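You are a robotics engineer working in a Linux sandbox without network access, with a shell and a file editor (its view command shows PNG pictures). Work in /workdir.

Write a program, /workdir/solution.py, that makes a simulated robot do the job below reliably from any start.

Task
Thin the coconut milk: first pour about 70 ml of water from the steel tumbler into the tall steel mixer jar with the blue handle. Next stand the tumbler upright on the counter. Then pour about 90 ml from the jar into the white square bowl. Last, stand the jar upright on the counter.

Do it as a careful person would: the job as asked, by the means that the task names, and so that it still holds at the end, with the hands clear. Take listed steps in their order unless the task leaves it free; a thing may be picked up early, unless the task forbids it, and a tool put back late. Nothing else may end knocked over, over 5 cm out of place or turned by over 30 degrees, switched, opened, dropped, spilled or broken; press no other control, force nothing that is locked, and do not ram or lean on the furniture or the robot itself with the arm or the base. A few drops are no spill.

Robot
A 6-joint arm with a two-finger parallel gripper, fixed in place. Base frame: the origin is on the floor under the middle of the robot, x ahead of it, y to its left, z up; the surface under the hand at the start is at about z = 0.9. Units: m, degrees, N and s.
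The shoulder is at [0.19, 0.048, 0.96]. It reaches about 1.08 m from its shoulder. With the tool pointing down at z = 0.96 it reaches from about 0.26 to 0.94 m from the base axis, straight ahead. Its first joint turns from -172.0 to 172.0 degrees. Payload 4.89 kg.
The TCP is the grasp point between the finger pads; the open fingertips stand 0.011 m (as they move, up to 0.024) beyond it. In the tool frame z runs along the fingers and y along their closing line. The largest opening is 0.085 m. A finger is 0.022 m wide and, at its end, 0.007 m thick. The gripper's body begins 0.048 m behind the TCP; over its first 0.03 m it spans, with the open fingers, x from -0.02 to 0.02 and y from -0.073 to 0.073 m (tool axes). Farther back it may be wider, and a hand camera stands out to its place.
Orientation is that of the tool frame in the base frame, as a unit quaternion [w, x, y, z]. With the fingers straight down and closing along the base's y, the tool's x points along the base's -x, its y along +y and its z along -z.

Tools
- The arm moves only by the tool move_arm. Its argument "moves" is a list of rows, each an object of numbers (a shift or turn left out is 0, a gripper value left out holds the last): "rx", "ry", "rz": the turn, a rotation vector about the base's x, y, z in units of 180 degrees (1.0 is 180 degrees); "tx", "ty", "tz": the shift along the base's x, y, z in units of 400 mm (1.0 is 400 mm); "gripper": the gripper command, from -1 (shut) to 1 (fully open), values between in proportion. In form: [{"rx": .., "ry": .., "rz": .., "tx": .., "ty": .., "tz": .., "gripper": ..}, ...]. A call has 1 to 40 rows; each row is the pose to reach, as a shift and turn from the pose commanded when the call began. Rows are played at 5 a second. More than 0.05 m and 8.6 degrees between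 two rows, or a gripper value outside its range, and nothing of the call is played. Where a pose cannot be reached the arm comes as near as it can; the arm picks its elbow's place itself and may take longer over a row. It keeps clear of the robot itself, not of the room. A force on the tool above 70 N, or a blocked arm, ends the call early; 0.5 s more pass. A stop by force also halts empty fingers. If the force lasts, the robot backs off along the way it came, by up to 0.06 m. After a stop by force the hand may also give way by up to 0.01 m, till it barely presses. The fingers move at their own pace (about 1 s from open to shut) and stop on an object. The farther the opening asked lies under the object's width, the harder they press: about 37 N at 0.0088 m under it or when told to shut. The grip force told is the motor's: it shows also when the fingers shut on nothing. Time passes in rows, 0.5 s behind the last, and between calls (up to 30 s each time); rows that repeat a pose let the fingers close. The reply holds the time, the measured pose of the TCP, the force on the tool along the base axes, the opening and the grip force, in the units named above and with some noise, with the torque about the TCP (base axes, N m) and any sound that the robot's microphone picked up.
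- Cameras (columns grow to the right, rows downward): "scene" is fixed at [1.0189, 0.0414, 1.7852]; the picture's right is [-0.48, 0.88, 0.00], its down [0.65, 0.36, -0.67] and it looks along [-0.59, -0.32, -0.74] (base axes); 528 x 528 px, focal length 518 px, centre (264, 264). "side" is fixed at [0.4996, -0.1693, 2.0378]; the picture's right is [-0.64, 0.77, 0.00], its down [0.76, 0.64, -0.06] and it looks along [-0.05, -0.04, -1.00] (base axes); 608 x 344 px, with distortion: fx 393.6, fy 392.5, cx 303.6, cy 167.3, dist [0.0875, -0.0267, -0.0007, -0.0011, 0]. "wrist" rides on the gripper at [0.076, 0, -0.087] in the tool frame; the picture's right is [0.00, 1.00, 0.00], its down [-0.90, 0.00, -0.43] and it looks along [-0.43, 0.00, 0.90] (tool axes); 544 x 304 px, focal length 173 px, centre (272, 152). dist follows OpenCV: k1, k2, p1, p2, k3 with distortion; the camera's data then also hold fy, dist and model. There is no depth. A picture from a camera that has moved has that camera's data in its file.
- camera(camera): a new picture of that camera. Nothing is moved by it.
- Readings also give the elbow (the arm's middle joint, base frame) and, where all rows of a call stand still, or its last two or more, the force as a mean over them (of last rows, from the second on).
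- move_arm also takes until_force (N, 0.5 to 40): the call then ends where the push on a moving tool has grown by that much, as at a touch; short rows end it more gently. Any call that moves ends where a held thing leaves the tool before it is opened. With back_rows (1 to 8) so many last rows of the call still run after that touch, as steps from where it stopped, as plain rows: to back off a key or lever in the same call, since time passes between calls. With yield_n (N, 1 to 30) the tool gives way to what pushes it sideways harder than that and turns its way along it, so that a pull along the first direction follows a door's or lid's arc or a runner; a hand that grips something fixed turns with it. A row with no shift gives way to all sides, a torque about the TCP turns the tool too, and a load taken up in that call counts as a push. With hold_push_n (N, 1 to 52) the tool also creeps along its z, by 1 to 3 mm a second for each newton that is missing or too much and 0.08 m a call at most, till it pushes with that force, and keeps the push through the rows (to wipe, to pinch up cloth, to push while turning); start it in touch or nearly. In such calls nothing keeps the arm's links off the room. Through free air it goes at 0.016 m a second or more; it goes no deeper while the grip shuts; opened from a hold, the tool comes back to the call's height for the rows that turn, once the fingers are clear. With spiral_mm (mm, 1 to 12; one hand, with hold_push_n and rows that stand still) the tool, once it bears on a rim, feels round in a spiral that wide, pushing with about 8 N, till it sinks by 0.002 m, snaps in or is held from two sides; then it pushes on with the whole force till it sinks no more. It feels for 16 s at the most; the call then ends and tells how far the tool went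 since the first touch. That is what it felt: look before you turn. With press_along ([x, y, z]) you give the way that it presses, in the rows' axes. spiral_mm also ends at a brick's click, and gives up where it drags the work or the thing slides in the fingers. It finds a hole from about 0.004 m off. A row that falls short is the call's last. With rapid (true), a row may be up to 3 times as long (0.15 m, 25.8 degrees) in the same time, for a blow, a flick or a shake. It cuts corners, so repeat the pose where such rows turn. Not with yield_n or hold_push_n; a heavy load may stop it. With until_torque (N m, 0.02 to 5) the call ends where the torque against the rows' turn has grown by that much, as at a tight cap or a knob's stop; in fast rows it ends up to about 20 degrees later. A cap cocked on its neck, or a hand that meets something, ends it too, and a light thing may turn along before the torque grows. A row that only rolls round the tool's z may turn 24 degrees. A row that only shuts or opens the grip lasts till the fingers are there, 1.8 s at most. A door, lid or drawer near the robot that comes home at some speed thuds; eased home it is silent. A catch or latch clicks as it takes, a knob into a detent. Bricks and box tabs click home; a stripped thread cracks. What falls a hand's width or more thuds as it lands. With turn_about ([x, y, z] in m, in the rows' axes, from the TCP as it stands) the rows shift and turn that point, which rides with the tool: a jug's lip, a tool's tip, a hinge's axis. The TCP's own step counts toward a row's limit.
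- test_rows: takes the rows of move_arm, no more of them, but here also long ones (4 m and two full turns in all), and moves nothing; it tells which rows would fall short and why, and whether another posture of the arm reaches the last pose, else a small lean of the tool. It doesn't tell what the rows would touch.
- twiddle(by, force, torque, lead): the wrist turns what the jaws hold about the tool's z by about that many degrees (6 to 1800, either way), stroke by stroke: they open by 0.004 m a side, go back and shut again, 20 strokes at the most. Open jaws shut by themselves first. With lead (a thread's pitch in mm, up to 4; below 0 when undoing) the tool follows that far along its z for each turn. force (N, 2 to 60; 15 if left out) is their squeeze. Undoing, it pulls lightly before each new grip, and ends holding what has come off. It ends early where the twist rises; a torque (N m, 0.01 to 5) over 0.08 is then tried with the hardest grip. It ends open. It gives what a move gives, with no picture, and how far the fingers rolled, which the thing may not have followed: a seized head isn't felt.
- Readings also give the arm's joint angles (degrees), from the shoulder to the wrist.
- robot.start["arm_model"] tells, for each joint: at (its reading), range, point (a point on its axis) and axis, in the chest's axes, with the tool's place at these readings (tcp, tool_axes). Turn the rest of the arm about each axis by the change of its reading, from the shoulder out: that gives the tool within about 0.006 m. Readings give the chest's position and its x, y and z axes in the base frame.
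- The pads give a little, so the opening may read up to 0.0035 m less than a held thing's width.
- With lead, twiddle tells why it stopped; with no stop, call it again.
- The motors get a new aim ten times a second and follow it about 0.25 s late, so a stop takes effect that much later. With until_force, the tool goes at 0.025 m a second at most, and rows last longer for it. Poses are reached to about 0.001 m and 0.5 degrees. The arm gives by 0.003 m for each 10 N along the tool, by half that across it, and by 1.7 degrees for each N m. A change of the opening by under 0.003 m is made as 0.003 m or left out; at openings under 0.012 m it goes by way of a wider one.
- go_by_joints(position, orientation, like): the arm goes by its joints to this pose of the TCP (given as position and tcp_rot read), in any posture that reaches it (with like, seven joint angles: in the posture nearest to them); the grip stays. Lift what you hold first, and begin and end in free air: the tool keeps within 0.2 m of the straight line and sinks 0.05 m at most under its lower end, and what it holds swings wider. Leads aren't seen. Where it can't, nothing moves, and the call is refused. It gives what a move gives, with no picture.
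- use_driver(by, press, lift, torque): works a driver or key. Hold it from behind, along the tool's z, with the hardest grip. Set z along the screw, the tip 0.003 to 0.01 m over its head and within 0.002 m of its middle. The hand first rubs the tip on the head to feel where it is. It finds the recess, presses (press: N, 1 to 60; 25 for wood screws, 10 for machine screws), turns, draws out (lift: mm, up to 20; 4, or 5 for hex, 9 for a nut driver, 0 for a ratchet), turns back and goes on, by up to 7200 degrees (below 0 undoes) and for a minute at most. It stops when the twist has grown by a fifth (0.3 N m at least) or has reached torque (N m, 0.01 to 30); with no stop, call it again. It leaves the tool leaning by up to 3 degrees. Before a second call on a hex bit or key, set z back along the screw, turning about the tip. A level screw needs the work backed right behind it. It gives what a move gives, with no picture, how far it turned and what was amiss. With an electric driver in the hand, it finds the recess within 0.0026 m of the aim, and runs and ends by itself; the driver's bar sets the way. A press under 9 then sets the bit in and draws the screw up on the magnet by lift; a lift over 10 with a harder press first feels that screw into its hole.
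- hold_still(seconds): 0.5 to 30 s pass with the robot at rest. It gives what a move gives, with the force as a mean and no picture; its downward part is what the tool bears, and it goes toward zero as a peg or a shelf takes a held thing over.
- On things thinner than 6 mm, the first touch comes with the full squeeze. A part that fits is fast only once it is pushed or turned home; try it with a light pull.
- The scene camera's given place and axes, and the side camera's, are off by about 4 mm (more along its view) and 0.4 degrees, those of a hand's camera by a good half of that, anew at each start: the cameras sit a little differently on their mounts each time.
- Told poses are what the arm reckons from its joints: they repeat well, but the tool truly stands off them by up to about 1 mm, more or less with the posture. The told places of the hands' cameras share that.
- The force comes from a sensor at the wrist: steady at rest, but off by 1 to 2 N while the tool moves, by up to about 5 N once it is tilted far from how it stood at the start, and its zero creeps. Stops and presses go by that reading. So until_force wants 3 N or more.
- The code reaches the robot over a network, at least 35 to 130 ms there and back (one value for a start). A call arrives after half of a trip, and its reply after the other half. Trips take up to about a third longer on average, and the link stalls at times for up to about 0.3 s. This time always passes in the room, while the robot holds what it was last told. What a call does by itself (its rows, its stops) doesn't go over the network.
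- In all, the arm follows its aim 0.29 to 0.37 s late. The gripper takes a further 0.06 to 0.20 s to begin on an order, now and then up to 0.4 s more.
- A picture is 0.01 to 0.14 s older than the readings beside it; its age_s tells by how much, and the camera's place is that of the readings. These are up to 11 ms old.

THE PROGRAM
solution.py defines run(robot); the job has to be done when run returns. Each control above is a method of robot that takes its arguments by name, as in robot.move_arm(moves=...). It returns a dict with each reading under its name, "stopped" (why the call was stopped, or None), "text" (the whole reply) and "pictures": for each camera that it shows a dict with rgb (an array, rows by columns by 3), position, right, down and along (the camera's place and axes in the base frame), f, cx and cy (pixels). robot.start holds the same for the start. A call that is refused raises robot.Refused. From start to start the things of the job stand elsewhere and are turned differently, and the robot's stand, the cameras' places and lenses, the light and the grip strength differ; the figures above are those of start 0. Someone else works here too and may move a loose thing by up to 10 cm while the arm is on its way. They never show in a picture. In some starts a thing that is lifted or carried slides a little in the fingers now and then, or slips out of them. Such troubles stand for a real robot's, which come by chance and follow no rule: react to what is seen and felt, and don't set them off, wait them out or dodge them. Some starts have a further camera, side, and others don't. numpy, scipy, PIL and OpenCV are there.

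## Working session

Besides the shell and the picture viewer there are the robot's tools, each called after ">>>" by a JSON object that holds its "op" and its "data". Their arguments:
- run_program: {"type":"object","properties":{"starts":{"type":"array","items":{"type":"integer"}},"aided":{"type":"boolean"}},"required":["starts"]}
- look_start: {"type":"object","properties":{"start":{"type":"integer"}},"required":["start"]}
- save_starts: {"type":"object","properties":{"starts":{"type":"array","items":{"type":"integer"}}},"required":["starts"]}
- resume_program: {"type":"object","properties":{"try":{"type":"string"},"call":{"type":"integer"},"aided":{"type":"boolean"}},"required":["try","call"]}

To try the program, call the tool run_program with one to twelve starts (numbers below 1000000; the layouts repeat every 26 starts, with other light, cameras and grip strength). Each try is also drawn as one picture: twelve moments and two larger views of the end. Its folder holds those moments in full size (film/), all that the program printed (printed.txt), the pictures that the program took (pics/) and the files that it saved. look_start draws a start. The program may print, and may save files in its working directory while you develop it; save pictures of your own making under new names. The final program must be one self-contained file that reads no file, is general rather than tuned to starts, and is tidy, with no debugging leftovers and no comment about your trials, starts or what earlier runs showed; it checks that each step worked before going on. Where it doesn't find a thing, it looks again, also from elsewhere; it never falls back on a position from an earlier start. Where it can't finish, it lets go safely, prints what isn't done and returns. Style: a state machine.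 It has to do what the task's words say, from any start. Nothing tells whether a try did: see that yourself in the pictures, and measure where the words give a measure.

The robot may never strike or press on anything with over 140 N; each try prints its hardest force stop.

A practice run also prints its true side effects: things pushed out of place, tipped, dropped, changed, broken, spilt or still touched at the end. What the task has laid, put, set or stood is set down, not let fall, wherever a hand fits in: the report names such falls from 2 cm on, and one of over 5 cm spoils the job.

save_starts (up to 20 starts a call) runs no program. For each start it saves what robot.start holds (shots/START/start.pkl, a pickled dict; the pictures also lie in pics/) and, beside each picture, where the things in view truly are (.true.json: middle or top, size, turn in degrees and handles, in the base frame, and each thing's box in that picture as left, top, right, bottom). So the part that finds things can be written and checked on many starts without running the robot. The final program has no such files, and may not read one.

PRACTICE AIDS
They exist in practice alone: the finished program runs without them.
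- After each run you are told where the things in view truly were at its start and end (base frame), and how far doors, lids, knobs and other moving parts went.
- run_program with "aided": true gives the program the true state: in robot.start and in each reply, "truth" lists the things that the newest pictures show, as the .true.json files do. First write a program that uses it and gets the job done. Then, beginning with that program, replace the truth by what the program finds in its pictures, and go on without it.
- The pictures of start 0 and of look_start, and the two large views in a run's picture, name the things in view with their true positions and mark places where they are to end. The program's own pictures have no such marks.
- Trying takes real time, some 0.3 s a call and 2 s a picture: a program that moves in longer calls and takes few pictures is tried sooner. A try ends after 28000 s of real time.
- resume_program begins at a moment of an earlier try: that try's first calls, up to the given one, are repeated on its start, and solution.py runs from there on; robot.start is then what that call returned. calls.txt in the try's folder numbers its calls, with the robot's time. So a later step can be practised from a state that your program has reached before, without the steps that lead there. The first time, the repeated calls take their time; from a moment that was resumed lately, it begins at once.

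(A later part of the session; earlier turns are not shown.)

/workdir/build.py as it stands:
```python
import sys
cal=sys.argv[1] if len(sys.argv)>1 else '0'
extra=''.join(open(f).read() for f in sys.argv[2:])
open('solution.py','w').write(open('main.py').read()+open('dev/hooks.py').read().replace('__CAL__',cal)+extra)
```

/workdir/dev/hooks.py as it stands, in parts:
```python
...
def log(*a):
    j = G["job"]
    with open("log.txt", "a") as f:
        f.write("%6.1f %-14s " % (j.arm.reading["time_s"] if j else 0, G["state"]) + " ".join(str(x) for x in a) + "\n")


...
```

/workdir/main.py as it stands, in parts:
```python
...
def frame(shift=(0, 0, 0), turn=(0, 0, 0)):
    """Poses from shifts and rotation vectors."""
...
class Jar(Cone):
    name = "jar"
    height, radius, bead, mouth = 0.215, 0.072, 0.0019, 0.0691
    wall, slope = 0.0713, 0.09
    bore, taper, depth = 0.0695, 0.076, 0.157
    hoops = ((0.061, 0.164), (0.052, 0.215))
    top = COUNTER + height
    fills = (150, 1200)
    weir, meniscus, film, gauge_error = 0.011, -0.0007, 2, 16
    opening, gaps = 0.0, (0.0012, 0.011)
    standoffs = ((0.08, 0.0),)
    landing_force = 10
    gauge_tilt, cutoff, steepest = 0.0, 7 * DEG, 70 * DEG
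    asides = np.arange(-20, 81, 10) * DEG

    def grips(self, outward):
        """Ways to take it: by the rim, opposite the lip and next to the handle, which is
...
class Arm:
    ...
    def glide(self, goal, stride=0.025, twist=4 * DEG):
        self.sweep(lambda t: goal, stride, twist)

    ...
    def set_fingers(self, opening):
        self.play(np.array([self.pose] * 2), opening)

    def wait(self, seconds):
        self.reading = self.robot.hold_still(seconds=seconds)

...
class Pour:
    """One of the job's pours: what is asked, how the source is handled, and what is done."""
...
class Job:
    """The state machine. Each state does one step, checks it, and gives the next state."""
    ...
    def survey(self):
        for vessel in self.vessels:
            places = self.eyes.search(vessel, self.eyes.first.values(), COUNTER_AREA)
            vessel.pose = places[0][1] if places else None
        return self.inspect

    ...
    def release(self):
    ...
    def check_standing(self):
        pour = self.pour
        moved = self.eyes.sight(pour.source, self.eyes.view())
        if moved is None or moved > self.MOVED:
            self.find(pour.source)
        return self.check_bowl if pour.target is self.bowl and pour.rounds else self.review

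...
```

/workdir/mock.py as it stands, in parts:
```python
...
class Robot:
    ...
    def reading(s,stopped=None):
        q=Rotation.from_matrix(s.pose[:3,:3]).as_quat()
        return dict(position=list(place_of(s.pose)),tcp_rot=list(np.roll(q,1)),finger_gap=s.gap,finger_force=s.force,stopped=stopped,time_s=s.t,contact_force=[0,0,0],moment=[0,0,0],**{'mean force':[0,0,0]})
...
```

View /workdir/runs/018_start14/film.png

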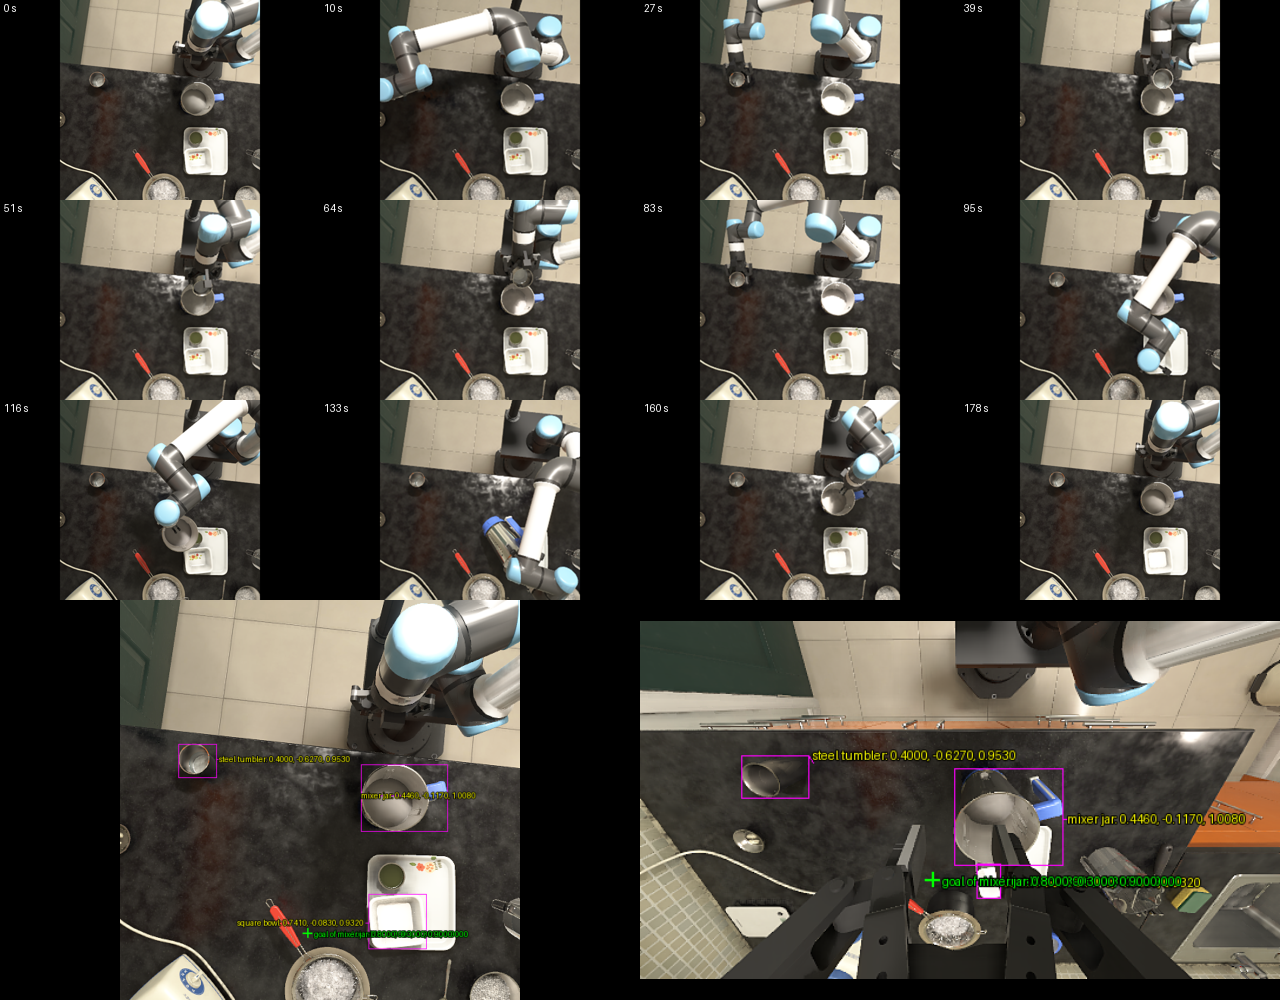

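```bash
cd /workdir; cat runs/018_start14/log.txt | cut -c1-220
```

```text
   0.0 survey         search tumbler [(1.22, [0.394, -0.622]), (1.22, [0.394, -0.622]), (0.44, [0.559, -0.724]), (0.34, [0.635, -0.114])]
   0.0 survey         search jar [(1.1, [0.45, -0.136]), (1.09, [0.45, -0.135]), (0.21, [0.873, -0.243]), (0.19, [0.731, -0.227])]
   0.0 survey         search bowl [(0.49, [0.747, -0.086]), (0.48, [0.747, -0.086]), (0.28, [0.962, -0.482]), (0.25, [0.978, -0.491])]
   0.0 survey         done cpu 2.6 
   5.3 inspect        #1 sight jar moved 8.5 sup 0.59 [ 0.4567 -0.1411  1.115 ] mount [-0.0066 -1.4936  6.328 ] [0. 0. 0.]
  10.3 inspect        #2 sight tumbler moved 9.8 sup 0.70 [ 0.4024 -0.627   1.005 ] mount [-0.1123 -0.9056  4.2173] [0. 0. 0.]
  10.3 inspect        done cpu 1.0 
  10.3 plan           done cpu 0.4 az 10 yaw 9
  21.5 reach          #3 sight tumbler moved 2.2 sup 0.56 [ 0.4004 -0.6263  1.005 ] mount [ 0.6659 -2.6884  4.0104] [0. 0. 0.]
  24.1 reach          #4 sight tumbler moved 1.7 sup 0.68 [ 0.4021 -0.6263  1.005 ] mount [ 0.6461 -3.0552  3.4389] [0. 0. 0.]
  26.5 reach          #5 sight tumbler moved 0.4 sup 0.75 [ 0.4025 -0.6262  1.005 ] mount [ 0.6338 -3.2821  3.085 ] [0. 0. 0.]
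  26.5 reach          done cpu 1.6 
  28.9 grasp          done cpu 0.0 
  32.4 lift           #6 follow sup 0.76 d [ 0.4 -0.6 -1.4] [-0.03  0.19 -0.  ] tilt 0.19 gap 0.0673 42.0 F [2.3, -2.0, -3.0]
  32.4 lift           done cpu 0.4 
  38.5 carry          #7 follow sup 0.83 d [3.5 0.4 2.2] [ 0.12  3.28 -0.  ] tilt 3.28 gap 0.0667 40.9 F [1.8, -2.4, -2.3]
  38.5 carry          search jar [(0.56, [0.453, -0.136]), (0.54, [0.454, -0.136]), (0.06, [0.482, -0.155])]
  38.5 carry          done cpu 0.8 
  44.9 measure        #9 follow sup 0.73 d [-0.2 -0.7 -0. ] [ 0.12 -0.21 -0.  ] tilt 21.79 gap 0.0667 40.9 F [1.3, -2.6, -2.9]
  44.9 measure        #10 follow sup 0.75 d [ 0. -0. -0.] [ 0.04  0.03 -0.  ] tilt 21.82 gap 0.0667 40.9 F [1.3, -2.6, -2.9]
  44.9 measure        #11 follow sup 0.73 d [-0. -0. -0.] [-0.01 -0.03 -0.  ] tilt 21.79 gap 0.0667 40.9 F [1.3, -2.6, -2.9]
  44.9 measure        #9 shore tumbler 187.5 ml sup 0.91
  44.9 measure        #10 shore tumbler 187.5 ml sup 0.90
  44.9 measure        #11 shore tumbler 187.5 ml sup 0.90
  44.9 measure        done cpu 1.4 full 187.5 model 187.5 poured 0.0
  49.4 aim            #12 follow sup 0.79 d [ 0.7  0.2 -0.1] [-0.06 -0.02 -0.  ] tilt 43.01 gap 0.0667 41.2 F [0.5, -2.5, -2.7]
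  49.4 aim            #12 misses free 0.44 sup 1.03 [-0.005  0.001  0.   ]
  51.1 aim            done cpu 0.5 
  51.1 tip            schedule content 187.5 missing 70.0 from 43.0 brim 50.0 [51.58 59.38 65.61 49.8 ]
  53.3 tip            #13 follow sup 0.77 d [-0.3 -0.   0.3] [-0.2  -0.03  0.  ] tilt 51.55 gap 0.0667 41.4 F [0.9, -1.4, -2.2]
  56.0 tip            #14 follow sup 0.70 d [-0.3 -0.2  0.6] [-0.07  0.28  0.  ] tilt 59.65 gap 0.0667 41.0 F [0.6, -0.8, -2.0]
  58.7 tip            SLOW call: 7 rows, 53 s
  60.9 tip            done cpu 1.1 full 187.5 model 114.5 poured 0.0
  66.6 measure        #15 follow sup 0.74 d [-0.1 -0.3  0.5] [ 0.24  0.17 -0.  ] tilt 22.17 gap 0.0667 40.0 F [1.1, -2.1, -2.2]
  66.6 measure        #16 follow sup 0.75 d [ 0. -0.  0.] [ 0.    0.02 -0.  ] tilt 22.19 gap 0.0667 40.0 F [1.1, -2.1, -2.2]
  66.6 measure        #17 follow sup 0.75 d [ 0. -0. -0.] [-0.01 -0.01 -0.  ] tilt 22.18 gap 0.0667 40.0 F [1.1, -2.1, -2.2]
  66.6 measure        #15 shore tumbler 116.0 ml sup 0.83
  66.6 measure        #16 shore tumbler 116.0 ml sup 0.83
  66.6 measure        #17 shore tumbler 116.0 ml sup 0.83
  66.6 measure        done cpu 1.5 full 187.5 model 114.5 poured 68.5
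  76.8 bring_back     done cpu 0.0 
  76.8 set_down       #18 follow sup 0.74 d [6.3 0.7 8. ] [-0.38  4.47 -0.02] tilt 4.48 gap 0.0657 36.3 F [2.3, -1.5, -2.4]
  83.2 set_down       done cpu 0.5 landed dz -0.9 F [2.1, -1.8, -0.4]
  88.4 release        done cpu 0.0 
  88.4 check_standing #19 sight tumbler moved 1.9 sup 0.61 [ 0.4007 -0.6269  1.005 ] mount [ 0.6399 -3.1239  3.2626] [0. 0. 0.]
  88.4 check_standing done cpu 0.6 
  88.4 review         done cpu 0.0 
  94.9 inspect        #20 sight bowl moved 6.7 sup 0.72 [ 0.7413 -0.0837  0.958 ] mount [ 0.6337 -3.0539  3.0788] [0. 0. 0.]
  94.9 inspect        done cpu 0.6 
  94.9 plan           done cpu 0.2 az 403 yaw 327
 101.4 reach          #21 sight jar moved 4.0 sup 0.51 [ 0.4537 -0.1384  1.115 ] mount [ 1.2849 -3.1204  3.2662] [0. 0. 0.]
 103.8 reach          #22 sight jar moved 0.4 sup 0.36 [ 0.4538 -0.1389  1.115 ] mount [ 1.3159 -2.9541  2.9389] [0. 0. 0.]
 103.8 reach          done cpu 1.2 
 106.5 grasp          done cpu 0.0 
 110.0 lift           #23 follow sup 0.37 d [ 0.4  4.9 -3.8] [-0.76  1.39  0.  ] tilt 1.59 gap 0.0037 41.1 F [-0.1, -0.4, -12.7]
 110.0 lift           done cpu 0.5 
 115.4 carry          #24 follow sup 0.38 d [ 0.3 -0.7 -0.1] [-0.16  0.12 -0.  ] tilt 0.20 gap 0.004 40.9 F [0.3, -0.7, -12.4]
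 115.4 carry          search bowl [(0.3, [0.743, -0.08]), (0.11, [0.627, -0.183]), (0.11, [0.614, -0.154])]
 115.4 carry          done cpu 0.9 
 119.2 measure        #26 follow sup 0.35 d [-0.  -0.   0.7] [ 0.01 -0.14  0.  ] tilt 0.15 gap 0.004 40.8 F [0.7, -1.4, -12.3]
 119.2 measure        #27 follow sup 0.36 d [ 0.  0. -0.] [ 0.03  0.01 -0.  ] tilt 0.12 gap 0.004 40.8 F [0.7, -1.4, -12.3]
 119.2 measure        #28 follow sup 0.36 d [-0.  0.  0.] [-0.01  0.02 -0.  ] tilt 0.13 gap 0.004 40.8 F [0.7, -1.4, -12.3]
 119.2 measure        #26 shore jar 512.0 ml sup 0.55
 119.2 measure        #27 shore jar 514.0 ml sup 0.56
 119.2 measure        #28 shore jar 514.0 ml sup 0.56
 119.2 measure        done cpu 2.2 full 514.0 model 514.0 poured 0.0
 128.3 aim            #29 follow sup 0.39 d [-0.1  0.3  3.1] [-0.01 -1.83 -0.35] tilt 51.93 gap 0.0037 40.2 F [0.0, 3.7, -13.4]
 128.3 aim            #29 misses free 0.07 sup 0.79 [-0.002 -0.002  0.   ]
 130.8 aim            SLOW call: 2 rows, 34 s
 130.8 aim            done cpu 0.5 
 130.8 tip            schedule content 514.0 missing 90.0 from 53.8 brim 60.8 [61.18 63.27 64.95 56.68]
 133.0 tip            SLOW call: 7 rows, 35 s
 133.0 tip            #30 follow sup 0.37 d [-0.5  0.4 -0.3] [-0.48 -0.34 -0.27] tilt 60.84 gap 0.0037 40.6 F [1.6, 4.0, -13.2]
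 135.8 tip            SLOW call: 7 rows, 75 s
 135.8 tip            #31 follow sup 0.35 d [-0.4 -0.2  0.1] [-0.75  0.2  -0.  ] tilt 63.48 gap 0.0037 40.5 F [0.6, 4.6, -13.0]
 138.7 tip            SLOW call: 7 rows, 104 s
 140.9 tip            SLOW call: 7 rows, 121 s
 140.9 tip            done cpu 1.5 full 514.0 model 422.0 poured 0.0
 144.2 measure        SLOW call: 13 rows, 64 s
 150.1 measure        #32 follow sup 0.36 d [-1.8  1.  -2.5] [-0.51  1.12 -0.  ] tilt 1.23 gap 0.004 40.2 F [1.7, 0.1, -10.5]
 150.1 measure        #33 follow sup 0.35 d [ 0. -0. -0.] [-0.02 -0.04  0.  ] tilt 1.21 gap 0.004 40.2 F [1.7, 0.1, -10.5]
 150.1 measure        #34 follow sup 0.35 d [-0.  -0.  -0.1] [ 0.09 -0.04  0.  ] tilt 1.13 gap 0.004 40.2 F [1.7, 0.1, -10.5]
 150.1 measure        #32 shore jar 431.0 ml sup 0.59
 150.1 measure        #33 shore jar 430.5 ml sup 0.57
 150.1 measure        #34 shore jar 432.5 ml sup 0.56
 150.1 measure        done cpu 1.7 full 514.0 model 422.0 poured 81.0
 157.7 bring_back     done cpu 0.0 
 157.7 set_down       #35 follow sup 0.38 d [ 2.1  0.3 -0.1] [-0.58  0.06 -0.  ] tilt 0.58 gap 0.004 41.0 F [0.6, -0.8, -11.8]
 161.5 set_down       done cpu 0.6 landed dz 4.0 F [0.5, -1.1, -9.8]
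 164.9 release        done cpu 0.0 
 164.9 check_standing #36 sight jar moved 0.7 sup 0.49 [ 0.4531 -0.1388  1.115 ] mount [ 1.2992 -3.0265  3.091 ] [0. 0. 0.]
 164.9 check_standing done cpu 0.7 
 169.5 check_bowl     #37 sight bowl moved 0.9 sup 0.53 [ 0.7414 -0.0845  0.958 ] mount [ 1.2521 -2.9849  2.9714] [0. 0. 0.]
 169.5 check_bowl     #37 shore bowl 79.5 ml sup 0.76
 169.5 check_bowl     done cpu 0.7 full 512.9 model 422.0 poured 79.9
 169.5 review         done cpu 0.0 
 177.5 retire         done cpu 0.0 
```

```bash
cd /workdir && cat dev/probe_w.py; for s in 12 13 15; do echo == $s; grep -E "follow|shore|landed" runs/018_start$s/log.txt | cut -c1-170 | awk 'NR%1==0' | grep -vE "d \[ ?-?0\.[0-9]? +-?0\.[0-9]? +-?0\.[0-9]? ?\]"; done; cat runs/017_*/printed.txt | head -40
```

```text
def run(robot):
    j = Job(robot)
    j.pours.pop(0)
    st = j.survey
    while st.__name__ != "lift":
        st = st()
    arm, src = j.arm, j.pour.source
    base = arm.pose
    def series(n):
        out = []
        for _ in range(n):
            arm.wait(0.5)
            out.append(arm.reading["mean force"][2])
        return out
    for k in range(5):
        arm.glide(frame(0.011 * Z) @ base)
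        print("held", series(12))
        arm.set_fingers(-0.6 if k % 2 else 0.0)
        print("free", arm.reading.get("mean force"), series(8))
        arm.glide(base)
        arm.set_fingers(-1.0)
== 12
  36.2 lift           #6 follow sup 0.83 d [ 2.2  1.  -1.1] [-0.17  0.25 -0.  ] tilt 0.31 gap 0.0684 21.6 F [2.6, 0.5, -1.1]
  40.5 carry          #7 follow sup 0.73 d [-1.1 -0.2 -1.1] [-0.01 -0.52 -0.01] tilt 0.52 gap 0.0684 21.6 F [2.2, -0.1, -0.6]
  47.2 measure        #10 shore tumbler 169.5 ml sup 0.93
  47.2 measure        #11 shore tumbler 169.5 ml sup 0.90
  47.2 measure        #12 shore tumbler 169.0 ml sup 0.90
  69.5 measure        #16 shore tumbler 101.0 ml sup 0.77
  69.5 measure        #17 shore tumbler 101.0 ml sup 0.76
  69.5 measure        #18 shore tumbler 100.5 ml sup 0.76
  83.8 set_down       done cpu 0.4 landed dz -0.8 F [3.2, -0.4, 1.5]
 112.3 lift           #24 follow sup 0.38 d [ 0.3  6.2 -4.6] [-0.87  1.77 -0.  ] tilt 1.97 gap 0.0044 19.8 F [0.3, 0.2, -12.8]
 118.2 carry          #25 follow sup 0.32 d [ 1.  -0.9 -0.1] [0.37 0.39 0.45] tilt 0.54 gap 0.0047 19.9 F [0.1, -0.1, -12.4]
 122.4 measure        #28 shore jar 514.5 ml sup 0.57
 122.4 measure        #29 shore jar 514.0 ml sup 0.58
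 122.4 measure        #30 shore jar 514.0 ml sup 0.59
 131.5 aim            #31 follow sup 0.42 d [-1.2  1.5  3.9] [-3.29 -3.27  0.  ] tilt 50.56 gap 0.0036 19.2 F [-0.9, -2.3, -13.2]
 135.7 tip            #32 follow sup 0.40 d [0.6 0.1 1.1] [0.19 0.13 0.  ] tilt 61.30 gap 0.004 18.8 F [-2.0, -2.5, -13.2]
 154.6 measure        #34 follow sup 0.38 d [ 1.  -1.5 -2.3] [ 0.13  2.09 -0.32] tilt 2.09 gap 0.0044 19.6 F [-0.2, -0.2, -11.1]
 154.6 measure        #34 shore jar 418.5 ml sup 0.58
 154.6 measure        #35 shore jar 417.5 ml sup 0.59
 154.6 measure        #36 shore jar 418.5 ml sup 0.58
 161.6 set_down       #37 follow sup 0.39 d [-1.   0.4 -0.9] [-0.13 -0.13 -0.39] tilt 0.19 gap 0.0044 19.2 F [0.4, 0.2, -11.1]
 165.6 set_down       done cpu 0.6 landed dz -0.9 F [0.3, -0.2, -7.8]
 173.5 check_bowl     #39 shore bowl 82.5 ml sup 1.06
== 13
  40.6 lift           #6 follow sup 0.79 d [ 1.4  0.2 -1.9] [ 0.21 -0.06 -0.  ] tilt 0.22 gap 0.068 24.5 F [2.9, -0.9, -5.2]
  52.8 measure        #10 shore tumbler 161.5 ml sup 0.90
  52.8 measure        #11 shore tumbler 161.5 ml sup 0.89
  52.8 measure        #12 shore tumbler 161.5 ml sup 0.88
  75.5 measure        #16 shore tumbler 87.5 ml sup 0.76
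  75.5 measure        #17 shore tumbler 87.5 ml sup 0.76
  75.5 measure        #18 shore tumbler 87.5 ml sup 0.77
  91.3 set_down       done cpu 0.7 landed dz -0.8 F [2.9, -0.8, -1.8]
 123.7 lift           #24 follow sup 0.49 d [ 0.6 -0.9 -3.2] [0.21 1.55 0.  ] tilt 1.57 gap 0.0048 22.5 F [0.0, 0.2, -12.2]
 127.9 carry          #25 follow sup 0.47 d [ 0.6  1.5 -1.2] [ 0.69  0.1  -0.  ] tilt 0.70 gap 0.0048 23.0 F [-0.4, -0.3, -12.6]
 132.1 measure        #28 shore jar 506.5 ml sup 0.59
 132.1 measure        #29 shore jar 506.0 ml sup 0.59
 132.1 measure        #30 shore jar 504.5 ml sup 0.59
 142.0 aim            #31 follow sup 0.60 d [-0.7 -2.5  0.3] [ 2.91 -1.81 -0.  ] tilt 52.26 gap 0.004 22.3 F [1.0, -1.7, -10.5]
 146.0 tip            #32 follow sup 0.56 d [ 0.1 -0.9 -2.2] [ 0.85 -0.4   0.27] tilt 61.03 gap 0.0036 21.7 F [1.1, -1.8, -11.0]
 149.1 tip            #33 follow sup 0.52 d [ 0.1 -1.6 -1.1] [ 1.01 -0.23  0.  ] tilt 63.31 gap 0.0036 21.8 F [1.4, -1.0, -10.2]
 163.8 measure        #34 follow sup 0.46 d [-0.   0.  -3.9] [0.48 1.19 0.  ] tilt 1.28 gap 0.004 22.6 F [-0.1, -0.3, -11.7]
 163.8 measure        #34 shore jar 413.5 ml sup 0.57
 163.8 measure        #35 shore jar 414.0 ml sup 0.59
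 163.8 measure        #36 shore jar 415.5 ml sup 0.60
 170.5 set_down       #37 follow sup 0.49 d [ 0.2  0.6 -1.6] [0.34 0.75 0.  ] tilt 0.82 gap 0.0044 22.6 F [-0.4, -0.2, -11.4]
 174.7 set_down       done cpu 0.6 landed dz -2.1 F [-0.1, 0.1, -10.2]
 185.0 check_bowl     #39 shore bowl 81.0 ml sup 0.74
== 15
  37.7 lift           #6 follow sup 0.71 d [ 1.5 -0.8 -1.5] [ 0.15 -0.2  -0.  ] tilt 0.25 gap 0.0691 41.3 F [-0.3, -0.9, 0.0]
  48.1 measure        #10 shore tumbler 150.0 ml sup 0.85
  48.1 measure        #11 shore tumbler 150.0 ml sup 0.87
  48.1 measure        #12 shore tumbler 150.0 ml sup 0.86
  70.2 measure        #16 shore tumbler 76.0 ml sup 0.72
  70.2 measure        #17 shore tumbler 76.0 ml sup 0.70
  70.2 measure        #18 shore tumbler 76.0 ml sup 0.74
  83.9 set_down       done cpu 0.5 landed dz -1.9 F [-0.1, -1.1, 2.8]
 111.2 lift           #24 follow sup 0.48 d [ 1.  -1.7 -3.1] [0.78 1.42 0.  ] tilt 1.62 gap 0.0049 41.3 F [-0.5, 0.4, -12.8]
 121.9 carry          #25 follow sup 0.45 d [-1.2 -0.6 -1.5] [0.03 0.13 0.  ] tilt 0.13 gap 0.0049 41.0 F [0.2, 0.3, -12.2]
 126.1 measure        #28 shore jar 513.0 ml sup 0.57
 126.1 measure        #29 shore jar 513.5 ml sup 0.58
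 126.1 measure        #30 shore jar 513.0 ml sup 0.58
 134.8 aim            #31 follow sup 0.54 d [ 0.4 -0.1  2.5] [-0.01 -1.82  0.  ] tilt 51.97 gap 0.0049 40.8 F [-1.5, -0.8, -11.5]
 155.8 measure        #34 follow sup 0.47 d [-0.8  0.4 -2.7] [ 0.8   1.44 -0.33] tilt 1.65 gap 0.0049 41.2 F [0.1, -0.3, -11.2]
 155.8 measure        #34 shore jar 424.5 ml sup 0.60
 155.8 measure        #35 shore jar 425.0 ml sup 0.60
 155.8 measure        #36 shore jar 424.5 ml sup 0.59
 167.8 set_down       #37 follow sup 0.47 d [ 1.8 -1.3  0.5] [0.19 0.32 0.  ] tilt 0.37 gap 0.0049 40.9 F [0.2, 0.3, -11.3]
 171.7 set_down       done cpu 0.5 landed dz -1.5 F [-0.1, -0.3, -8.5]
 180.7 check_bowl     #39 shore bowl 85.0 ml sup 0.74
held [-11.95, -11.9, -11.96, -11.97, -11.98, -11.97, -11.96, -11.97, -11.94, -11.95, -11.99, -11.97]
free [-0.22, -0.27, -2.4] [-0.17, -0.18, -0.19, -0.16, -0.18, -0.18, -0.17, -0.19]
held [-11.9, -11.9, -11.93, -11.89, -11.9, -11.91, -11.93, -11.95, -11.92, -11.93, -11.88, -11.91]
free [0.03, -0.35, -2.97] [-0.07, -0.1, -0.09, -0.07, -0.07, -0.08, -0.07, -0.09]
held [-12.12, -12.12, -12.12, -12.12, -12.15, -12.14, -12.16, -12.11, -12.14, -12.1, -12.11, -12.11]
free [-0.17, -0.23, -1.99] [-0.49, -0.49, -0.5, -0.5, -0.56, -0.54, -0.53, -0.56]
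held [-12.25, -12.34, -12.37, -12.35, -12.32, -12.38, -12.34, -12.37, -12.39, -12.42, -12.42, -12.45]
free [1.32, -1.85, -4.15] [-1.47, -1.49, -1.5, -1.51, -1.51, -1.58, -1.6, -1.61]
held [-12.24, -11.99, -11.99, -11.98, -11.99, -11.99, -11.99, -11.99, -11.98, -11.99, -12.0, -12.03]
free [-0.34, -0.22, -2.44] [-0.3, -0.31, -0.27, -0.3, -0.26, -0.26, -0.27, -0.27]
```

```bash
cd /workdir && sed -i 's/0.011, -0.0007, 2, 16/0.011, -0.0004, 2, 16/' main.py && cat > dev/cal.py <<'EOF'


def weigh_jar(j, tag, n):
    arm = j.arm
    base, ws = arm.pose, []
    for k in range(n):
        arm.glide(frame(0.011 * Z) @ base)
        arm.wait(1.5)
        arm.wait(0.5)
        a = arm.reading["mean force"][2]
        arm.set_fingers(0.0)
        arm.wait(0.5)
        b = arm.reading["mean force"][2]
        ws.append((b - a) / 9.81e-3)
        arm.glide(base)
        arm.set_fingers(-1.0)
    msg = "WEIGH %s mean %.1f median %.1f +- %.1f g %s" % (tag, np.mean(ws), np.median(ws), np.std(ws) / np.sqrt(max(n - 1, 1)), np.round(ws))
    print(msg)
    log(msg)


def run(robot):
    j = Job(robot)
    j.survey()
    real = j.pours

    def weigh(tag):
        j.pours = [Pour(j.jar, j.bowl, 90)]
        st = j.inspect
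        while st.__name__ != "lift":
            st = st()
        weigh_jar(j, tag, 12)
        j.release()
        j.check_standing()
        j.jar.inspected = False

    weigh("start")
    for pour in real:
        j.pours = [pour]
        st = j.inspect
        while st.__name__ != "review":
            st = st()
        weigh("after " + pour.source.name)
EOF
python3 build.py 0 dev/cal.py
```

```text
(no output)
```

>>> {"op": "run_program", "data": {"starts": [0,1,2,9], "aided": true}}

```text
start 0: the program ran to its end; ended at 604 s after 374 calls; force stops 0; side effects: none; picture: runs/019_start0/film.png
truly, at the start (base frame, m): steel tumbler middle [0.487, -0.556, 0.953], turned -9.0 degrees; mixer jar middle [0.43, -0.236, 1.008], turned -175.0 degrees; black granite counter top [0.8, -0.35, 0.9], turned -90.0 degrees; square bowl middle [0.741, -0.133, 0.932], turned -79.0 degrees
truly, at the end (base frame, m): steel tumbler middle [0.486, -0.556, 0.953], turned -2.0 degrees; mixer jar middle [0.437, -0.227, 1.008], turned 174.0 degrees; black granite counter top [0.8, -0.35, 0.9], turned -90.0 degrees; square bowl middle [0.741, -0.133, 0.932], turned -79.0 degrees; chilli paste bowl middle [0.635, -0.153, 0.918], turned -90.0 degrees; square plate middle [0.695, -0.094, 0.908], turned -85.0 degrees; strainer middle [0.847, -0.344, 0.976], turned -139.0 degrees
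truly, parts that move: top left counter unit drawer slides from 0 (shut) to 475 (open) mm: 0 at the start, 0 to 0 on the way, 0 at the end; mixer speed dial turns from 0 (shut) to 105 (open) degrees: -0 at the start, -0 to -0 on the way, -0 at the end
WEIGH start mean 1210.5 median 1213.0 +- 10.9 g [1160. 1221. 1173. 1242. 1211. 1149. 1200. 1196. 1234. 1215. 1278. 1247.]
measure tumbler full 203.5 model 203.5 poured 0.0
measure tumbler full 203.5 model 130.5 poured 68.0
WEIGH after tumbler mean 1275.7 median 1281.3 +- 10.4 g [1278. 1312. 1328. 1213. 1305. 1244. 1304. 1284. 1254. 1259. 1299. 1228.]
measure jar full 511.0 model 511.0 poured 0.0
measure jar full 511.0 model 419.0 poured 107.0
check_bowl jar full 506.1 model 419.0 poured 102.1
WEIGH after jar mean 1067.4 median 1167.2 +- 103.3 g [1196. 1162. 1141. 1172. 1129. 1178. 1146. 1199. 1179.  -66. 1222. 1150.]

start 1: the program ran to its end; ended at 628 s after 376 calls; force stops 0; side effects: none; picture: runs/019_start1/film.png
truly, at the start (base frame, m): steel tumbler middle [0.57, -0.71, 0.953], turned 50.0 degrees; mixer jar middle [0.52, -0.414, 1.008], turned -107.0 degrees; black granite counter top [0.85, -0.35, 0.9], turned -90.0 degrees; square bowl middle [0.791, -0.133, 0.932], turned -79.0 degrees
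truly, at the end (base frame, m): steel tumbler middle [0.57, -0.71, 0.953], turned 49.0 degrees; mixer jar middle [0.522, -0.413, 1.008], turned -109.0 degrees; black granite counter top [0.85, -0.35, 0.9], turned -90.0 degrees; square bowl middle [0.791, -0.133, 0.932], turned -79.0 degrees; chilli paste bowl middle [0.685, -0.153, 0.918], turned -90.0 degrees; strainer middle [0.897, -0.344, 0.976], turned -139.0 degrees
truly, parts that move: top left counter unit drawer slides from 0 (shut) to 475 (open) mm: 0 at the start, 0 to 0 on the way, 0 at the end; socket switch turns from -8 (shut) to 8 (open) degrees: 8 at the start, 8 to 8 on the way, 8 at the end; mixer speed dial turns from 0 (shut) to 105 (open) degrees: -0 at the start, -0 to -0 on the way, -0 at the end; mixer reset button slides from 0 (shut) to 3 (open) mm: -0 at the start, -0 to -0 on the way, -0 at the end
WEIGH start mean 1208.7 median 1208.5 +- 10.0 g [1143. 1197. 1180. 1212. 1204. 1239. 1261. 1214. 1205. 1250. 1166. 1234.]
measure tumbler full 175.0 model 175.0 poured 0.0
measure tumbler full 175.0 model 102.0 poured 69.0
WEIGH after tumbler mean 1289.1 median 1276.2 +- 10.6 g [1352. 1270. 1364. 1282. 1255. 1264. 1300. 1314. 1265. 1262. 1256. 1285.]
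measure jar full 518.0 model 518.0 poured 0.0
measure jar full 518.0 model 426.0 poured 89.5
check_bowl jar full 515.4 model 426.0 poured 86.9
WEIGH after jar mean 1157.8 median 1159.5 +- 9.7 g [1215. 1138. 1157. 1129. 1146. 1207. 1126. 1175. 1170. 1097. 1171. 1162.]

start 2: the program ran to its end; ended at 620 s after 374 calls; force stops 0; side effects: none; picture: runs/019_start2/film.png
truly, at the start (base frame, m): steel tumbler middle [0.559, -0.683, 0.953], turned -61.0 degrees; mixer jar middle [0.421, -0.187, 1.008], turned 173.0 degrees; black granite counter top [0.8, -0.35, 0.9], turned -90.0 degrees; square bowl middle [0.741, -0.133, 0.932], turned -79.0 degrees
truly, at the end (base frame, m): steel tumbler middle [0.558, -0.683, 0.953], turned -61.0 degrees; mixer jar middle [0.435, -0.177, 1.008], turned 174.0 degrees; black granite counter top [0.8, -0.35, 0.9], turned -90.0 degrees; square bowl middle [0.741, -0.133, 0.932], turned -79.0 degrees; chilli paste bowl middle [0.635, -0.153, 0.918], turned -90.0 degrees; square plate middle [0.695, -0.094, 0.908], turned -85.0 degrees; strainer middle [0.847, -0.344, 0.976], turned -139.0 degrees
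truly, parts that move: top left counter unit drawer slides from 0 (shut) to 475 (open) mm: 0 at the start, 0 to 0 on the way, 0 at the end; top right counter unit drawer slides from 0 (shut) to 475 (open) mm: 0 at the start, 0 to 0 on the way, 0 at the end; mixer speed dial turns from 0 (shut) to 105 (open) degrees: -0 at the start, -0 to -0 on the way, -0 at the end; second right counter unit drawer slides from 0 (shut) to 475 (open) mm: 0 at the start, 0 to 0 on the way, 0 at the end
WEIGH start mean 1193.6 median 1194.2 +- 12.9 g [1179. 1164. 1150. 1152. 1159. 1236. 1212. 1243. 1235. 1122. 1261. 1209.]
measure tumbler full 207.5 model 207.5 poured 0.0
measure tumbler full 207.5 model 134.5 poured 66.0
WEIGH after tumbler mean 1266.5 median 1266.6 +- 8.6 g [1285. 1260. 1306. 1218. 1246. 1268. 1311. 1265. 1293. 1230. 1278. 1238.]
measure jar full 507.5 model 507.5 poured 0.0
measure jar full 507.5 model 415.5 poured 96.0
check_bowl jar full 508.2 model 415.5 poured 96.8
WEIGH after jar mean 1152.3 median 1161.6 +- 13.5 g [1183. 1192. 1170. 1133. 1143. 1188. 1147. 1153. 1204. 1187. 1080. 1050.]

start 9: the program crashed; ended at 534 s after 324 calls; force stops 0; side effects: jar is still touched; picture: runs/019_start9/film.png
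truly, at the start (base frame, m): steel tumbler middle [0.382, -0.602, 0.953], turned 53.0 degrees; mixer jar middle [0.518, -0.331, 1.008], turned 94.0 degrees; black granite counter top [0.8, -0.35, 0.9], turned -90.0 degrees; square bowl middle [0.741, -0.133, 0.932], turned -79.0 degrees
truly, at the end (base frame, m): steel tumbler middle [0.382, -0.603, 0.953], turned 46.0 degrees; mixer jar middle [0.515, -0.35, 1.008], turned 116.0 degrees; black granite counter top [0.8, -0.35, 0.9], turned -90.0 degrees; square bowl middle [0.741, -0.133, 0.932], turned -79.0 degrees; chilli paste bowl middle [0.635, -0.153, 0.918], turned -90.0 degrees; strainer middle [0.847, -0.344, 0.976], turned -139.0 degrees; square plate middle [0.695, -0.094, 0.908], turned -85.0 degrees; coconut pulp middle [0.911, -0.29, 0.967]; steel pot middle [0.913, -0.289, 0.95], turned -90.0 degrees; mixer speed dial middle [0.924, -0.606, 0.989], turned to -0.0 degrees (shut 0.0, open 105.0)
truly, parts that move: top left counter unit drawer slides from 0 (shut) to 475 (open) mm: 0 at the start, 0 to 0 on the way, 0 at the end; top right counter unit drawer slides from 0 (shut) to 475 (open) mm: 0 at the start, 0 to 0 on the way, 0 at the end; mixer speed dial turns from 0 (shut) to 105 (open) degrees: -0 at the start, -0 to -0 on the way, -0 at the end
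WEIGH start mean 1224.3 median 1220.7 +- 18.3 g [1198. 1253. 1252. 1221. 1220. 1297. 1168. 1187. 1091. 1273. 1203. 1330.]
measure tumbler full 161.5 model 161.5 poured 0.0
measure tumbler full 161.5 model 88.5 poured 69.5
WEIGH after tumbler mean 1272.1 median 1274.2 +- 13.5 g [1278. 1311. 1265. 1296. 1270. 1232. 1240. 1279. 1347. 1323. 1256. 1168.]
measure jar full 508.5 model 508.5 poured 0.0
measure jar full 508.5 model 416.5 poured 62.0
measure jar full 508.5 model 388.5 poured 112.5
check_bowl jar full 509.6 model 388.5 poured 113.6
Traceback (most recent call last):
  File "solution.py", line 1318, in run
    weigh("after " + pour.source.name)
    ~~~~~^^^^^^^^^^^^^^^^^^^^^^^^^^^^^
  File "solution.py", line 1307, in weigh
    weigh_jar(j, tag, 12)
    ~~~~~~~~~^^^^^^^^^^^^
  File "solution.py", line 1286, in weigh_jar
    arm.set_fingers(0.0)
    ~~~~~~~~~~~~~~~^^^^^
  File "solution.py", line 699, in set_fingers
    self.play(np.array([self.pose] * 2), opening)
    ~~~~~~~~~^^^^^^^^^^^^^^^^^^^^^^^^^^^^^^^^^^^^
  File "solution.py", line 1147, in w
    return fn(orig, *a, **k)
  File "solution.py", line 1215, in _
    return orig(s, poses, *a, **k)
  File "solution.py", line 660, in play
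    raise Trouble(stopped or "the arm fell short of its goal")
<run_path>.Trouble: the arm fell short of its goal
```

```bash
cd /workdir; for s in 9 0; do echo == $s; awk '/WEIGH after tumbler/{f=1} f' runs/019_start$s/log.txt | cut -c1-190 | grep -v SLOW; done
```

```text
== 9
 380.0 grasp          WEIGH after tumbler mean 1272.1 median 1274.2 +- 13.5 g [1278. 1311. 1265. 1296. 1270. 1232. 1240. 1279. 1347. 1323. 1256. 1168.]
 383.3 release        done cpu 0.0 
 383.3 check_standing #28 sight jar moved 2.8 sup 0.51 [ 0.5153 -0.3532  1.115 ] mount [2.0128 0.0964 3.0788] [0. 0. 0.]
 383.3 check_standing done cpu 0.7 
 385.9 inspect        #29 sight jar moved 2.9 sup 0.78 [ 0.5157 -0.3562  1.115 ] mount [1.9381 0.1412 3.3157] [0. 0. 0.]
 385.9 inspect        done cpu 0.6 
 385.9 plan           done cpu 0.2 az 409 yaw 332
 389.9 reach          #30 sight jar moved 2.8 sup 0.50 [ 0.515  -0.3534  1.115 ] mount [1.7947 0.2449 3.4069] [0. 0. 0.]
 392.3 reach          #31 sight jar moved 0.6 sup 0.33 [ 0.5151 -0.354   1.115 ] mount [1.7871 0.3634 3.2617] [0. 0. 0.]
 392.3 reach          done cpu 1.6 
 394.8 grasp          done cpu 0.0 
 398.3 lift           #32 follow sup 0.37 d [ 0.7  4.7 -5.9] [-1.32  2.61 -0.  ] tilt 2.93 gap 0.0044 18.5 F [0.2, -0.4, -13.8]
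 398.3 lift           done cpu 0.5 
 403.7 carry          #33 follow sup 0.31 d [ 0.6 -0.4 -0.1] [ 0.79  0.85 -0.  ] tilt 1.16 gap 0.0052 20.1 F [-0.4, 0.6, -12.3]
 403.7 carry          search bowl [(0.66, [0.741, -0.13]), (0.49, [0.748, -0.129]), (0.28, [0.643, -0.136]), (0.12, [0.825, -0.161])]
 403.7 carry          done cpu 1.5 
 407.8 measure        #36 follow sup 0.31 d [ 0.3 -0.1 -0.4] [ 0.06  0.04 -0.  ] tilt 1.23 gap 0.0052 19.8 F [0.6, 0.2, -12.5]
 407.8 measure        #37 follow sup 0.32 d [ 0.1 -0.3 -0.2] [-0.42  0.17 -0.  ] tilt 1.14 gap 0.0052 19.8 F [0.6, 0.2, -12.5]
 407.8 measure        #38 follow sup 0.33 d [0.  0.5 0.8] [-0.29  0.02 -0.57] tilt 1.08 gap 0.0052 19.8 F [0.6, 0.2, -12.5]
 407.8 measure        #36 shore jar 524.5 ml sup 0.48
 407.8 measure        #37 shore jar 518.0 ml sup 0.59
 407.8 measure        #38 shore jar 508.5 ml sup 0.58
 412.7 measure        #39 follow sup 0.33 d [0.  0.  0.1] [-0.1  0.1 -0. ] tilt 1.18 gap 0.0052 19.4 F [0.6, 0.0, -12.5]
 412.7 measure        #40 follow sup 0.33 d [ 0.1 -0.  -0.2] [ 0.13 -0.11  0.  ] tilt 1.08 gap 0.0052 19.4 F [0.6, 0.0, -12.5]
 412.7 measure        #41 follow sup 0.33 d [-0.   0.   0.1] [-0.07 -0.   -0.  ] tilt 1.08 gap 0.0052 19.4 F [0.6, 0.0, -12.5]
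 412.7 measure        #39 shore jar 508.5 ml sup 0.59
 412.7 measure        #40 shore jar 509.0 ml sup 0.58
 412.7 measure        #41 shore jar 507.0 ml sup 0.59
 412.7 measure        done cpu 4.6 full 508.5 model 508.5 poured 0.0
 421.5 aim            #42 follow sup 0.41 d [-1.1  1.2  3.5] [-2.53 -4.12  0.  ] tilt 50.03 gap 0.0036 18.0 F [-0.8, 4.9, -14.6]
 421.5 aim            #42 misses free 0.06 sup 0.70 [-0.003 -0.002  0.   ]
 423.2 aim            done cpu 0.5 
 423.2 tip            schedule content 508.5 missing 90.0 from 54.1 brim 61.1 [61.52 63.63 65.31 57.04]
 426.3 tip            #43 follow sup 0.41 d [-0.3  2.4 -2.2] [-1.92 -0.31 -0.  ] tilt 61.23 gap 0.0032 17.4 F [-0.2, 5.6, -16.1]
 428.9 tip            #44 follow sup 0.38 d [-0.8  2.7 -2.1] [-2.07 -1.02  0.  ] tilt 62.63 gap 0.0036 17.5 F [-0.9, 4.6, -14.6]
 433.8 tip            done cpu 1.2 full 508.5 model 416.5 poured 0.0
 443.2 measure        #45 follow sup 0.35 d [-1.5 -0.2 -4.9] [-1.65  1.99  0.  ] tilt 2.58 gap 0.004 18.1 F [-0.4, -0.1, -12.2]
 443.2 measure        #46 follow sup 0.37 d [ 0.  -0.  -0.1] [-0.01 -0.06 -0.42] tilt 2.54 gap 0.004 18.1 F [-0.4, -0.1, -12.2]
 443.2 measure        #47 follow sup 0.39 d [-0.1 -0.1 -0.1] [ 0.01  0.04 -0.  ] tilt 2.56 gap 0.004 18.1 F [-0.4, -0.1, -12.2]
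 443.2 measure        #45 shore jar 445.5 ml sup 0.58
 443.2 measure        #46 shore jar 444.5 ml sup 0.58
 443.2 measure        #47 shore jar 444.5 ml sup 0.59
 443.2 measure        done cpu 2.0 full 508.5 model 416.5 poured 62.0
 451.9 aim            #48 follow sup 0.45 d [0.7 3.  2.6] [-0.45 -2.46  0.  ] tilt 54.65 gap 0.0032 16.8 F [-0.5, 4.9, -13.8]
 451.9 aim            #48 misses free 0.08 sup 0.67 [-0.003 -0.003  0.   ]
 453.6 aim            done cpu 0.6 
 453.6 tip            schedule content 416.5 missing 28.0 from 57.1 brim 64.1 [64.29 65.19 65.91 58.07]
 455.6 tip            #49 follow sup 0.40 d [ 0.5 -0.8  0.5] [ 0.1  -0.59  0.23] tilt 63.70 gap 0.0036 17.4 F [-1.0, 6.2, -14.4]
 458.2 tip            #50 follow sup 0.40 d [-0.3 -1.3  0.1] [ 0.35 -0.84  0.22] tilt 64.35 gap 0.0036 17.9 F [-1.6, 5.8, -14.7]
 463.0 tip            done cpu 1.3 full 508.5 model 388.5 poured 62.0
 473.0 measure        #51 follow sup 0.42 d [ 0.6 -3.3 -3.2] [0.09 2.42 0.  ] tilt 2.43 gap 0.004 18.1 F [0.0, -0.8, -11.6]
 473.0 measure        #52 follow sup 0.40 d [-0.  -0.   0.1] [ 0.    0.04 -0.  ] tilt 2.46 gap 0.004 18.1 F [0.0, -0.8, -11.6]
 473.0 measure        #53 follow sup 0.42 d [-0. -0. -0.] [ 0.02 -0.    0.  ] tilt 2.46 gap 0.004 18.1 F [0.0, -0.8, -11.6]
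 473.0 measure        #51 shore jar 392.0 ml sup 0.58
 473.0 measure        #52 shore jar 394.0 ml sup 0.60
 473.0 measure        #53 shore jar 394.0 ml sup 0.58
 473.0 measure        done cpu 1.6 full 508.5 model 388.5 poured 112.5
 479.4 bring_back     done cpu 0.0 
 479.4 set_down       #54 follow sup 0.37 d [-0.4  0.1 -1.9] [-0.04  0.04 -0.42] tilt 0.05 gap 0.004 18.7 F [0.0, -0.7, -11.6]
 483.3 set_down       done cpu 0.6 landed dz -2.9 F [0.6, -1.3, -7.2]
 486.6 release        done cpu 0.0 
 486.6 check_standing #55 sight jar moved 0.5 sup 0.49 [ 0.5146 -0.3541  1.115 ] mount [1.785  0.3247 3.3274] [0. 0. 0.]
 486.6 check_standing done cpu 0.6 
 490.9 check_bowl     #56 sight bowl moved 1.5 sup 0.69 [ 0.7419 -0.1345  0.958 ] mount [ 1.5146 -0.0339  3.1393] [0. 0. 0.]
 490.9 check_bowl     #56 shore bowl 114.0 ml sup 0.87
 490.9 check_bowl     done cpu 0.8 full 509.6 model 388.5 poured 113.6
 490.9 inspect        done cpu 0.0 
 490.9 plan           done cpu 0.2 az 49 yaw 135
 500.1 reach          #57 sight jar moved 2.7 sup 0.56 [ 0.516  -0.3564  1.115 ] mount [1.9895 0.1323 3.2775] [0. 0. 0.]
 502.5 reach          #58 sight jar moved 0.6 sup 0.45 [ 0.5157 -0.3559  1.115 ] mount [1.9911 0.2206 3.1282] [0. 0. 0.]
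 502.5 reach          done cpu 1.4 
 504.8 grasp          done cpu 0.0 
== 0
 377.5 grasp          WEIGH after tumbler mean 1275.7 median 1281.3 +- 10.4 g [1278. 1312. 1328. 1213. 1305. 1244. 1304. 1284. 1254. 1259. 1299. 1228.]
 380.9 release        done cpu 0.0 
 380.9 check_standing #28 sight jar moved 4.5 sup 0.51 [ 0.4551 -0.2263  1.115 ] mount [ 3.2677  2.1589 -2.5655] [0. 0. 0.]
 380.9 check_standing done cpu 0.7 
 383.6 inspect        #29 sight jar moved 2.0 sup 0.46 [ 0.4549 -0.2283  1.115 ] mount [ 3.1739  2.1139 -2.2364] [0. 0. 0.]
 383.6 inspect        done cpu 0.6 
 383.6 plan           done cpu 0.3 az 409 yaw 306
 387.3 reach          #30 sight jar moved 2.3 sup 0.49 [ 0.4548 -0.226   1.115 ] mount [ 3.0878  2.1823 -2.1803] [0. 0. 0.]
 389.7 reach          #31 sight jar moved 1.9 sup 0.37 [ 0.4555 -0.2278  1.115 ] mount [ 3.1158  2.3866 -2.3984] [0. 0. 0.]
 389.7 reach          done cpu 1.2 
 392.1 grasp          done cpu 0.0 
 395.7 lift           #32 follow sup 0.41 d [ 1.1 -5.5 -4.2] [ 0.72  1.62 -0.  ] tilt 1.77 gap 0.0037 33.3 F [0.2, 0.4, -13.1]
 395.7 lift           done cpu 0.6 
 402.2 carry          #33 follow sup 0.38 d [-0.8  0.6  1.1] [ 0.28 -0.18 -0.42] tilt 0.33 gap 0.0037 33.4 F [-0.3, 1.1, -12.4]
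 402.2 carry          search bowl [(1.02, [0.745, -0.128]), (1.0, [0.745, -0.128]), (0.7, [0.734, -0.134]), (0.68, [0.745, -0.129])]
 402.2 carry          done cpu 1.4 
 406.2 measure        #36 follow sup 0.36 d [ 0.4 -0.  -0.4] [ 0.16 -0.1  -0.41] tilt 0.52 gap 0.0037 33.0 F [-0.3, 0.5, -12.4]
 406.2 measure        #37 follow sup 0.37 d [-0.2  0.   0.4] [-0.13  0.06  0.  ] tilt 0.38 gap 0.0037 33.0 F [-0.3, 0.5, -12.4]
 406.2 measure        #38 follow sup 0.37 d [ 0.2 -0.  -0.3] [ 0.12 -0.01 -0.  ] tilt 0.48 gap 0.0037 33.0 F [-0.3, 0.5, -12.4]
 406.2 measure        #36 shore jar 511.0 ml sup 0.42
 406.2 measure        #37 shore jar 510.5 ml sup 0.47
 406.2 measure        #38 shore jar 511.5 ml sup 0.47
 406.2 measure        done cpu 2.3 full 511.0 model 511.0 poured 0.0
 414.9 aim            #39 follow sup 0.46 d [ 1.5 -1.1 -2.8] [ 2.73 -2.01 -0.  ] tilt 52.06 gap 0.0027 32.8 F [-0.9, -2.4, -13.4]
 414.9 aim            #39 misses free 0.17 sup 0.57 [-0.002 -0.004  0.   ]
 417.4 aim            done cpu 0.6 
 417.4 tip            schedule content 511.0 missing 90.0 from 54.0 brim 61.0 [61.44 63.54 65.22 56.96]
 419.6 tip            #40 follow sup 0.47 d [-1.  -0.5  0.1] [ 0.28  0.1  -0.  ] tilt 61.54 gap 0.0027 32.3 F [-0.8, -3.2, -13.6]
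 422.2 tip            #41 follow sup 0.42 d [-0.9 -0.1  0.5] [0.05 0.35 0.  ] tilt 63.89 gap 0.0027 32.4 F [-1.3, -3.2, -13.4]
 426.9 tip            done cpu 1.1 full 511.0 model 419.0 poured 0.0
 437.0 measure        #42 follow sup 0.38 d [-1.6 -0.4 -1.3] [ 0.34  1.32 -0.32] tilt 1.36 gap 0.0031 32.5 F [0.2, 0.2, -11.4]
 437.0 measure        #43 follow sup 0.38 d [-0.  0.  0.] [ 0.01 -0.01 -0.  ] tilt 1.36 gap 0.0031 32.5 F [0.2, 0.2, -11.4]
 437.0 measure        #44 follow sup 0.39 d [-0.   0.1  0.1] [-0.09  0.07 -0.36] tilt 1.41 gap 0.0031 32.5 F [0.2, 0.2, -11.4]
 437.0 measure        #42 shore jar 402.0 ml sup 0.72
 437.0 measure        #43 shore jar 401.0 ml sup 0.71
 437.0 measure        #44 shore jar 402.0 ml sup 0.69
 437.0 measure        done cpu 1.8 full 511.0 model 419.0 poured 107.0
 445.1 bring_back     done cpu 0.0 
 445.1 set_down       #45 follow sup 0.43 d [ 0.2  0.4 -0.5] [-0.54 -0.44 -0.35] tilt 0.70 gap 0.0031 33.0 F [0.0, 0.1, -11.4]
 449.6 set_down       done cpu 1.0 landed dz -2.9 F [0.2, -0.1, -8.8]
 453.0 release        done cpu 0.0 
 453.0 check_standing #46 sight jar moved 1.7 sup 0.52 [ 0.4561 -0.2263  1.115 ] mount [ 3.1139  2.3727 -2.3862] [0. 0. 0.]
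 453.0 check_standing done cpu 0.8 
 457.5 check_bowl     #47 sight bowl moved 3.9 sup 0.45 [ 0.739  -0.1349  0.958 ] mount [ 2.8284  1.8834 -2.6219] [0. 0. 0.]
 457.5 check_bowl     #47 shore bowl 100.5 ml sup 0.60
 457.5 check_bowl     done cpu 0.8 full 506.1 model 419.0 poured 102.1
 457.5 inspect        done cpu 0.0 
 457.5 plan           done cpu 0.2 az 49 yaw 135
 469.8 reach          #48 sight jar moved 1.8 sup 0.47 [ 0.4569 -0.2278  1.115 ] mount [ 3.2524  1.9772 -2.5114] [0. 0. 0.]
 472.0 reach          #49 sight jar moved 0.8 sup 0.42 [ 0.4572 -0.2271  1.115 ] mount [ 3.2672  2.0723 -2.6486] [0. 0. 0.]
 472.0 reach          done cpu 1.2 
 474.6 grasp          done cpu 0.0 
 601.0 grasp          WEIGH after jar mean 1067.4 median 1167.2 +- 103.3 g [1196. 1162. 1141. 1172. 1129. 1178. 1146. 1199. 1179.  -66. 1222. 1150.]
 604.4 release        done cpu 0.0 
 604.4 check_standing #50 sight jar moved 5.1 sup 0.45 [ 0.4614 -0.2301  1.115 ] mount [ 3.2652  2.0593 -2.6298] [0. 0. 0.]
 604.4 check_standing done cpu 0.7 
```

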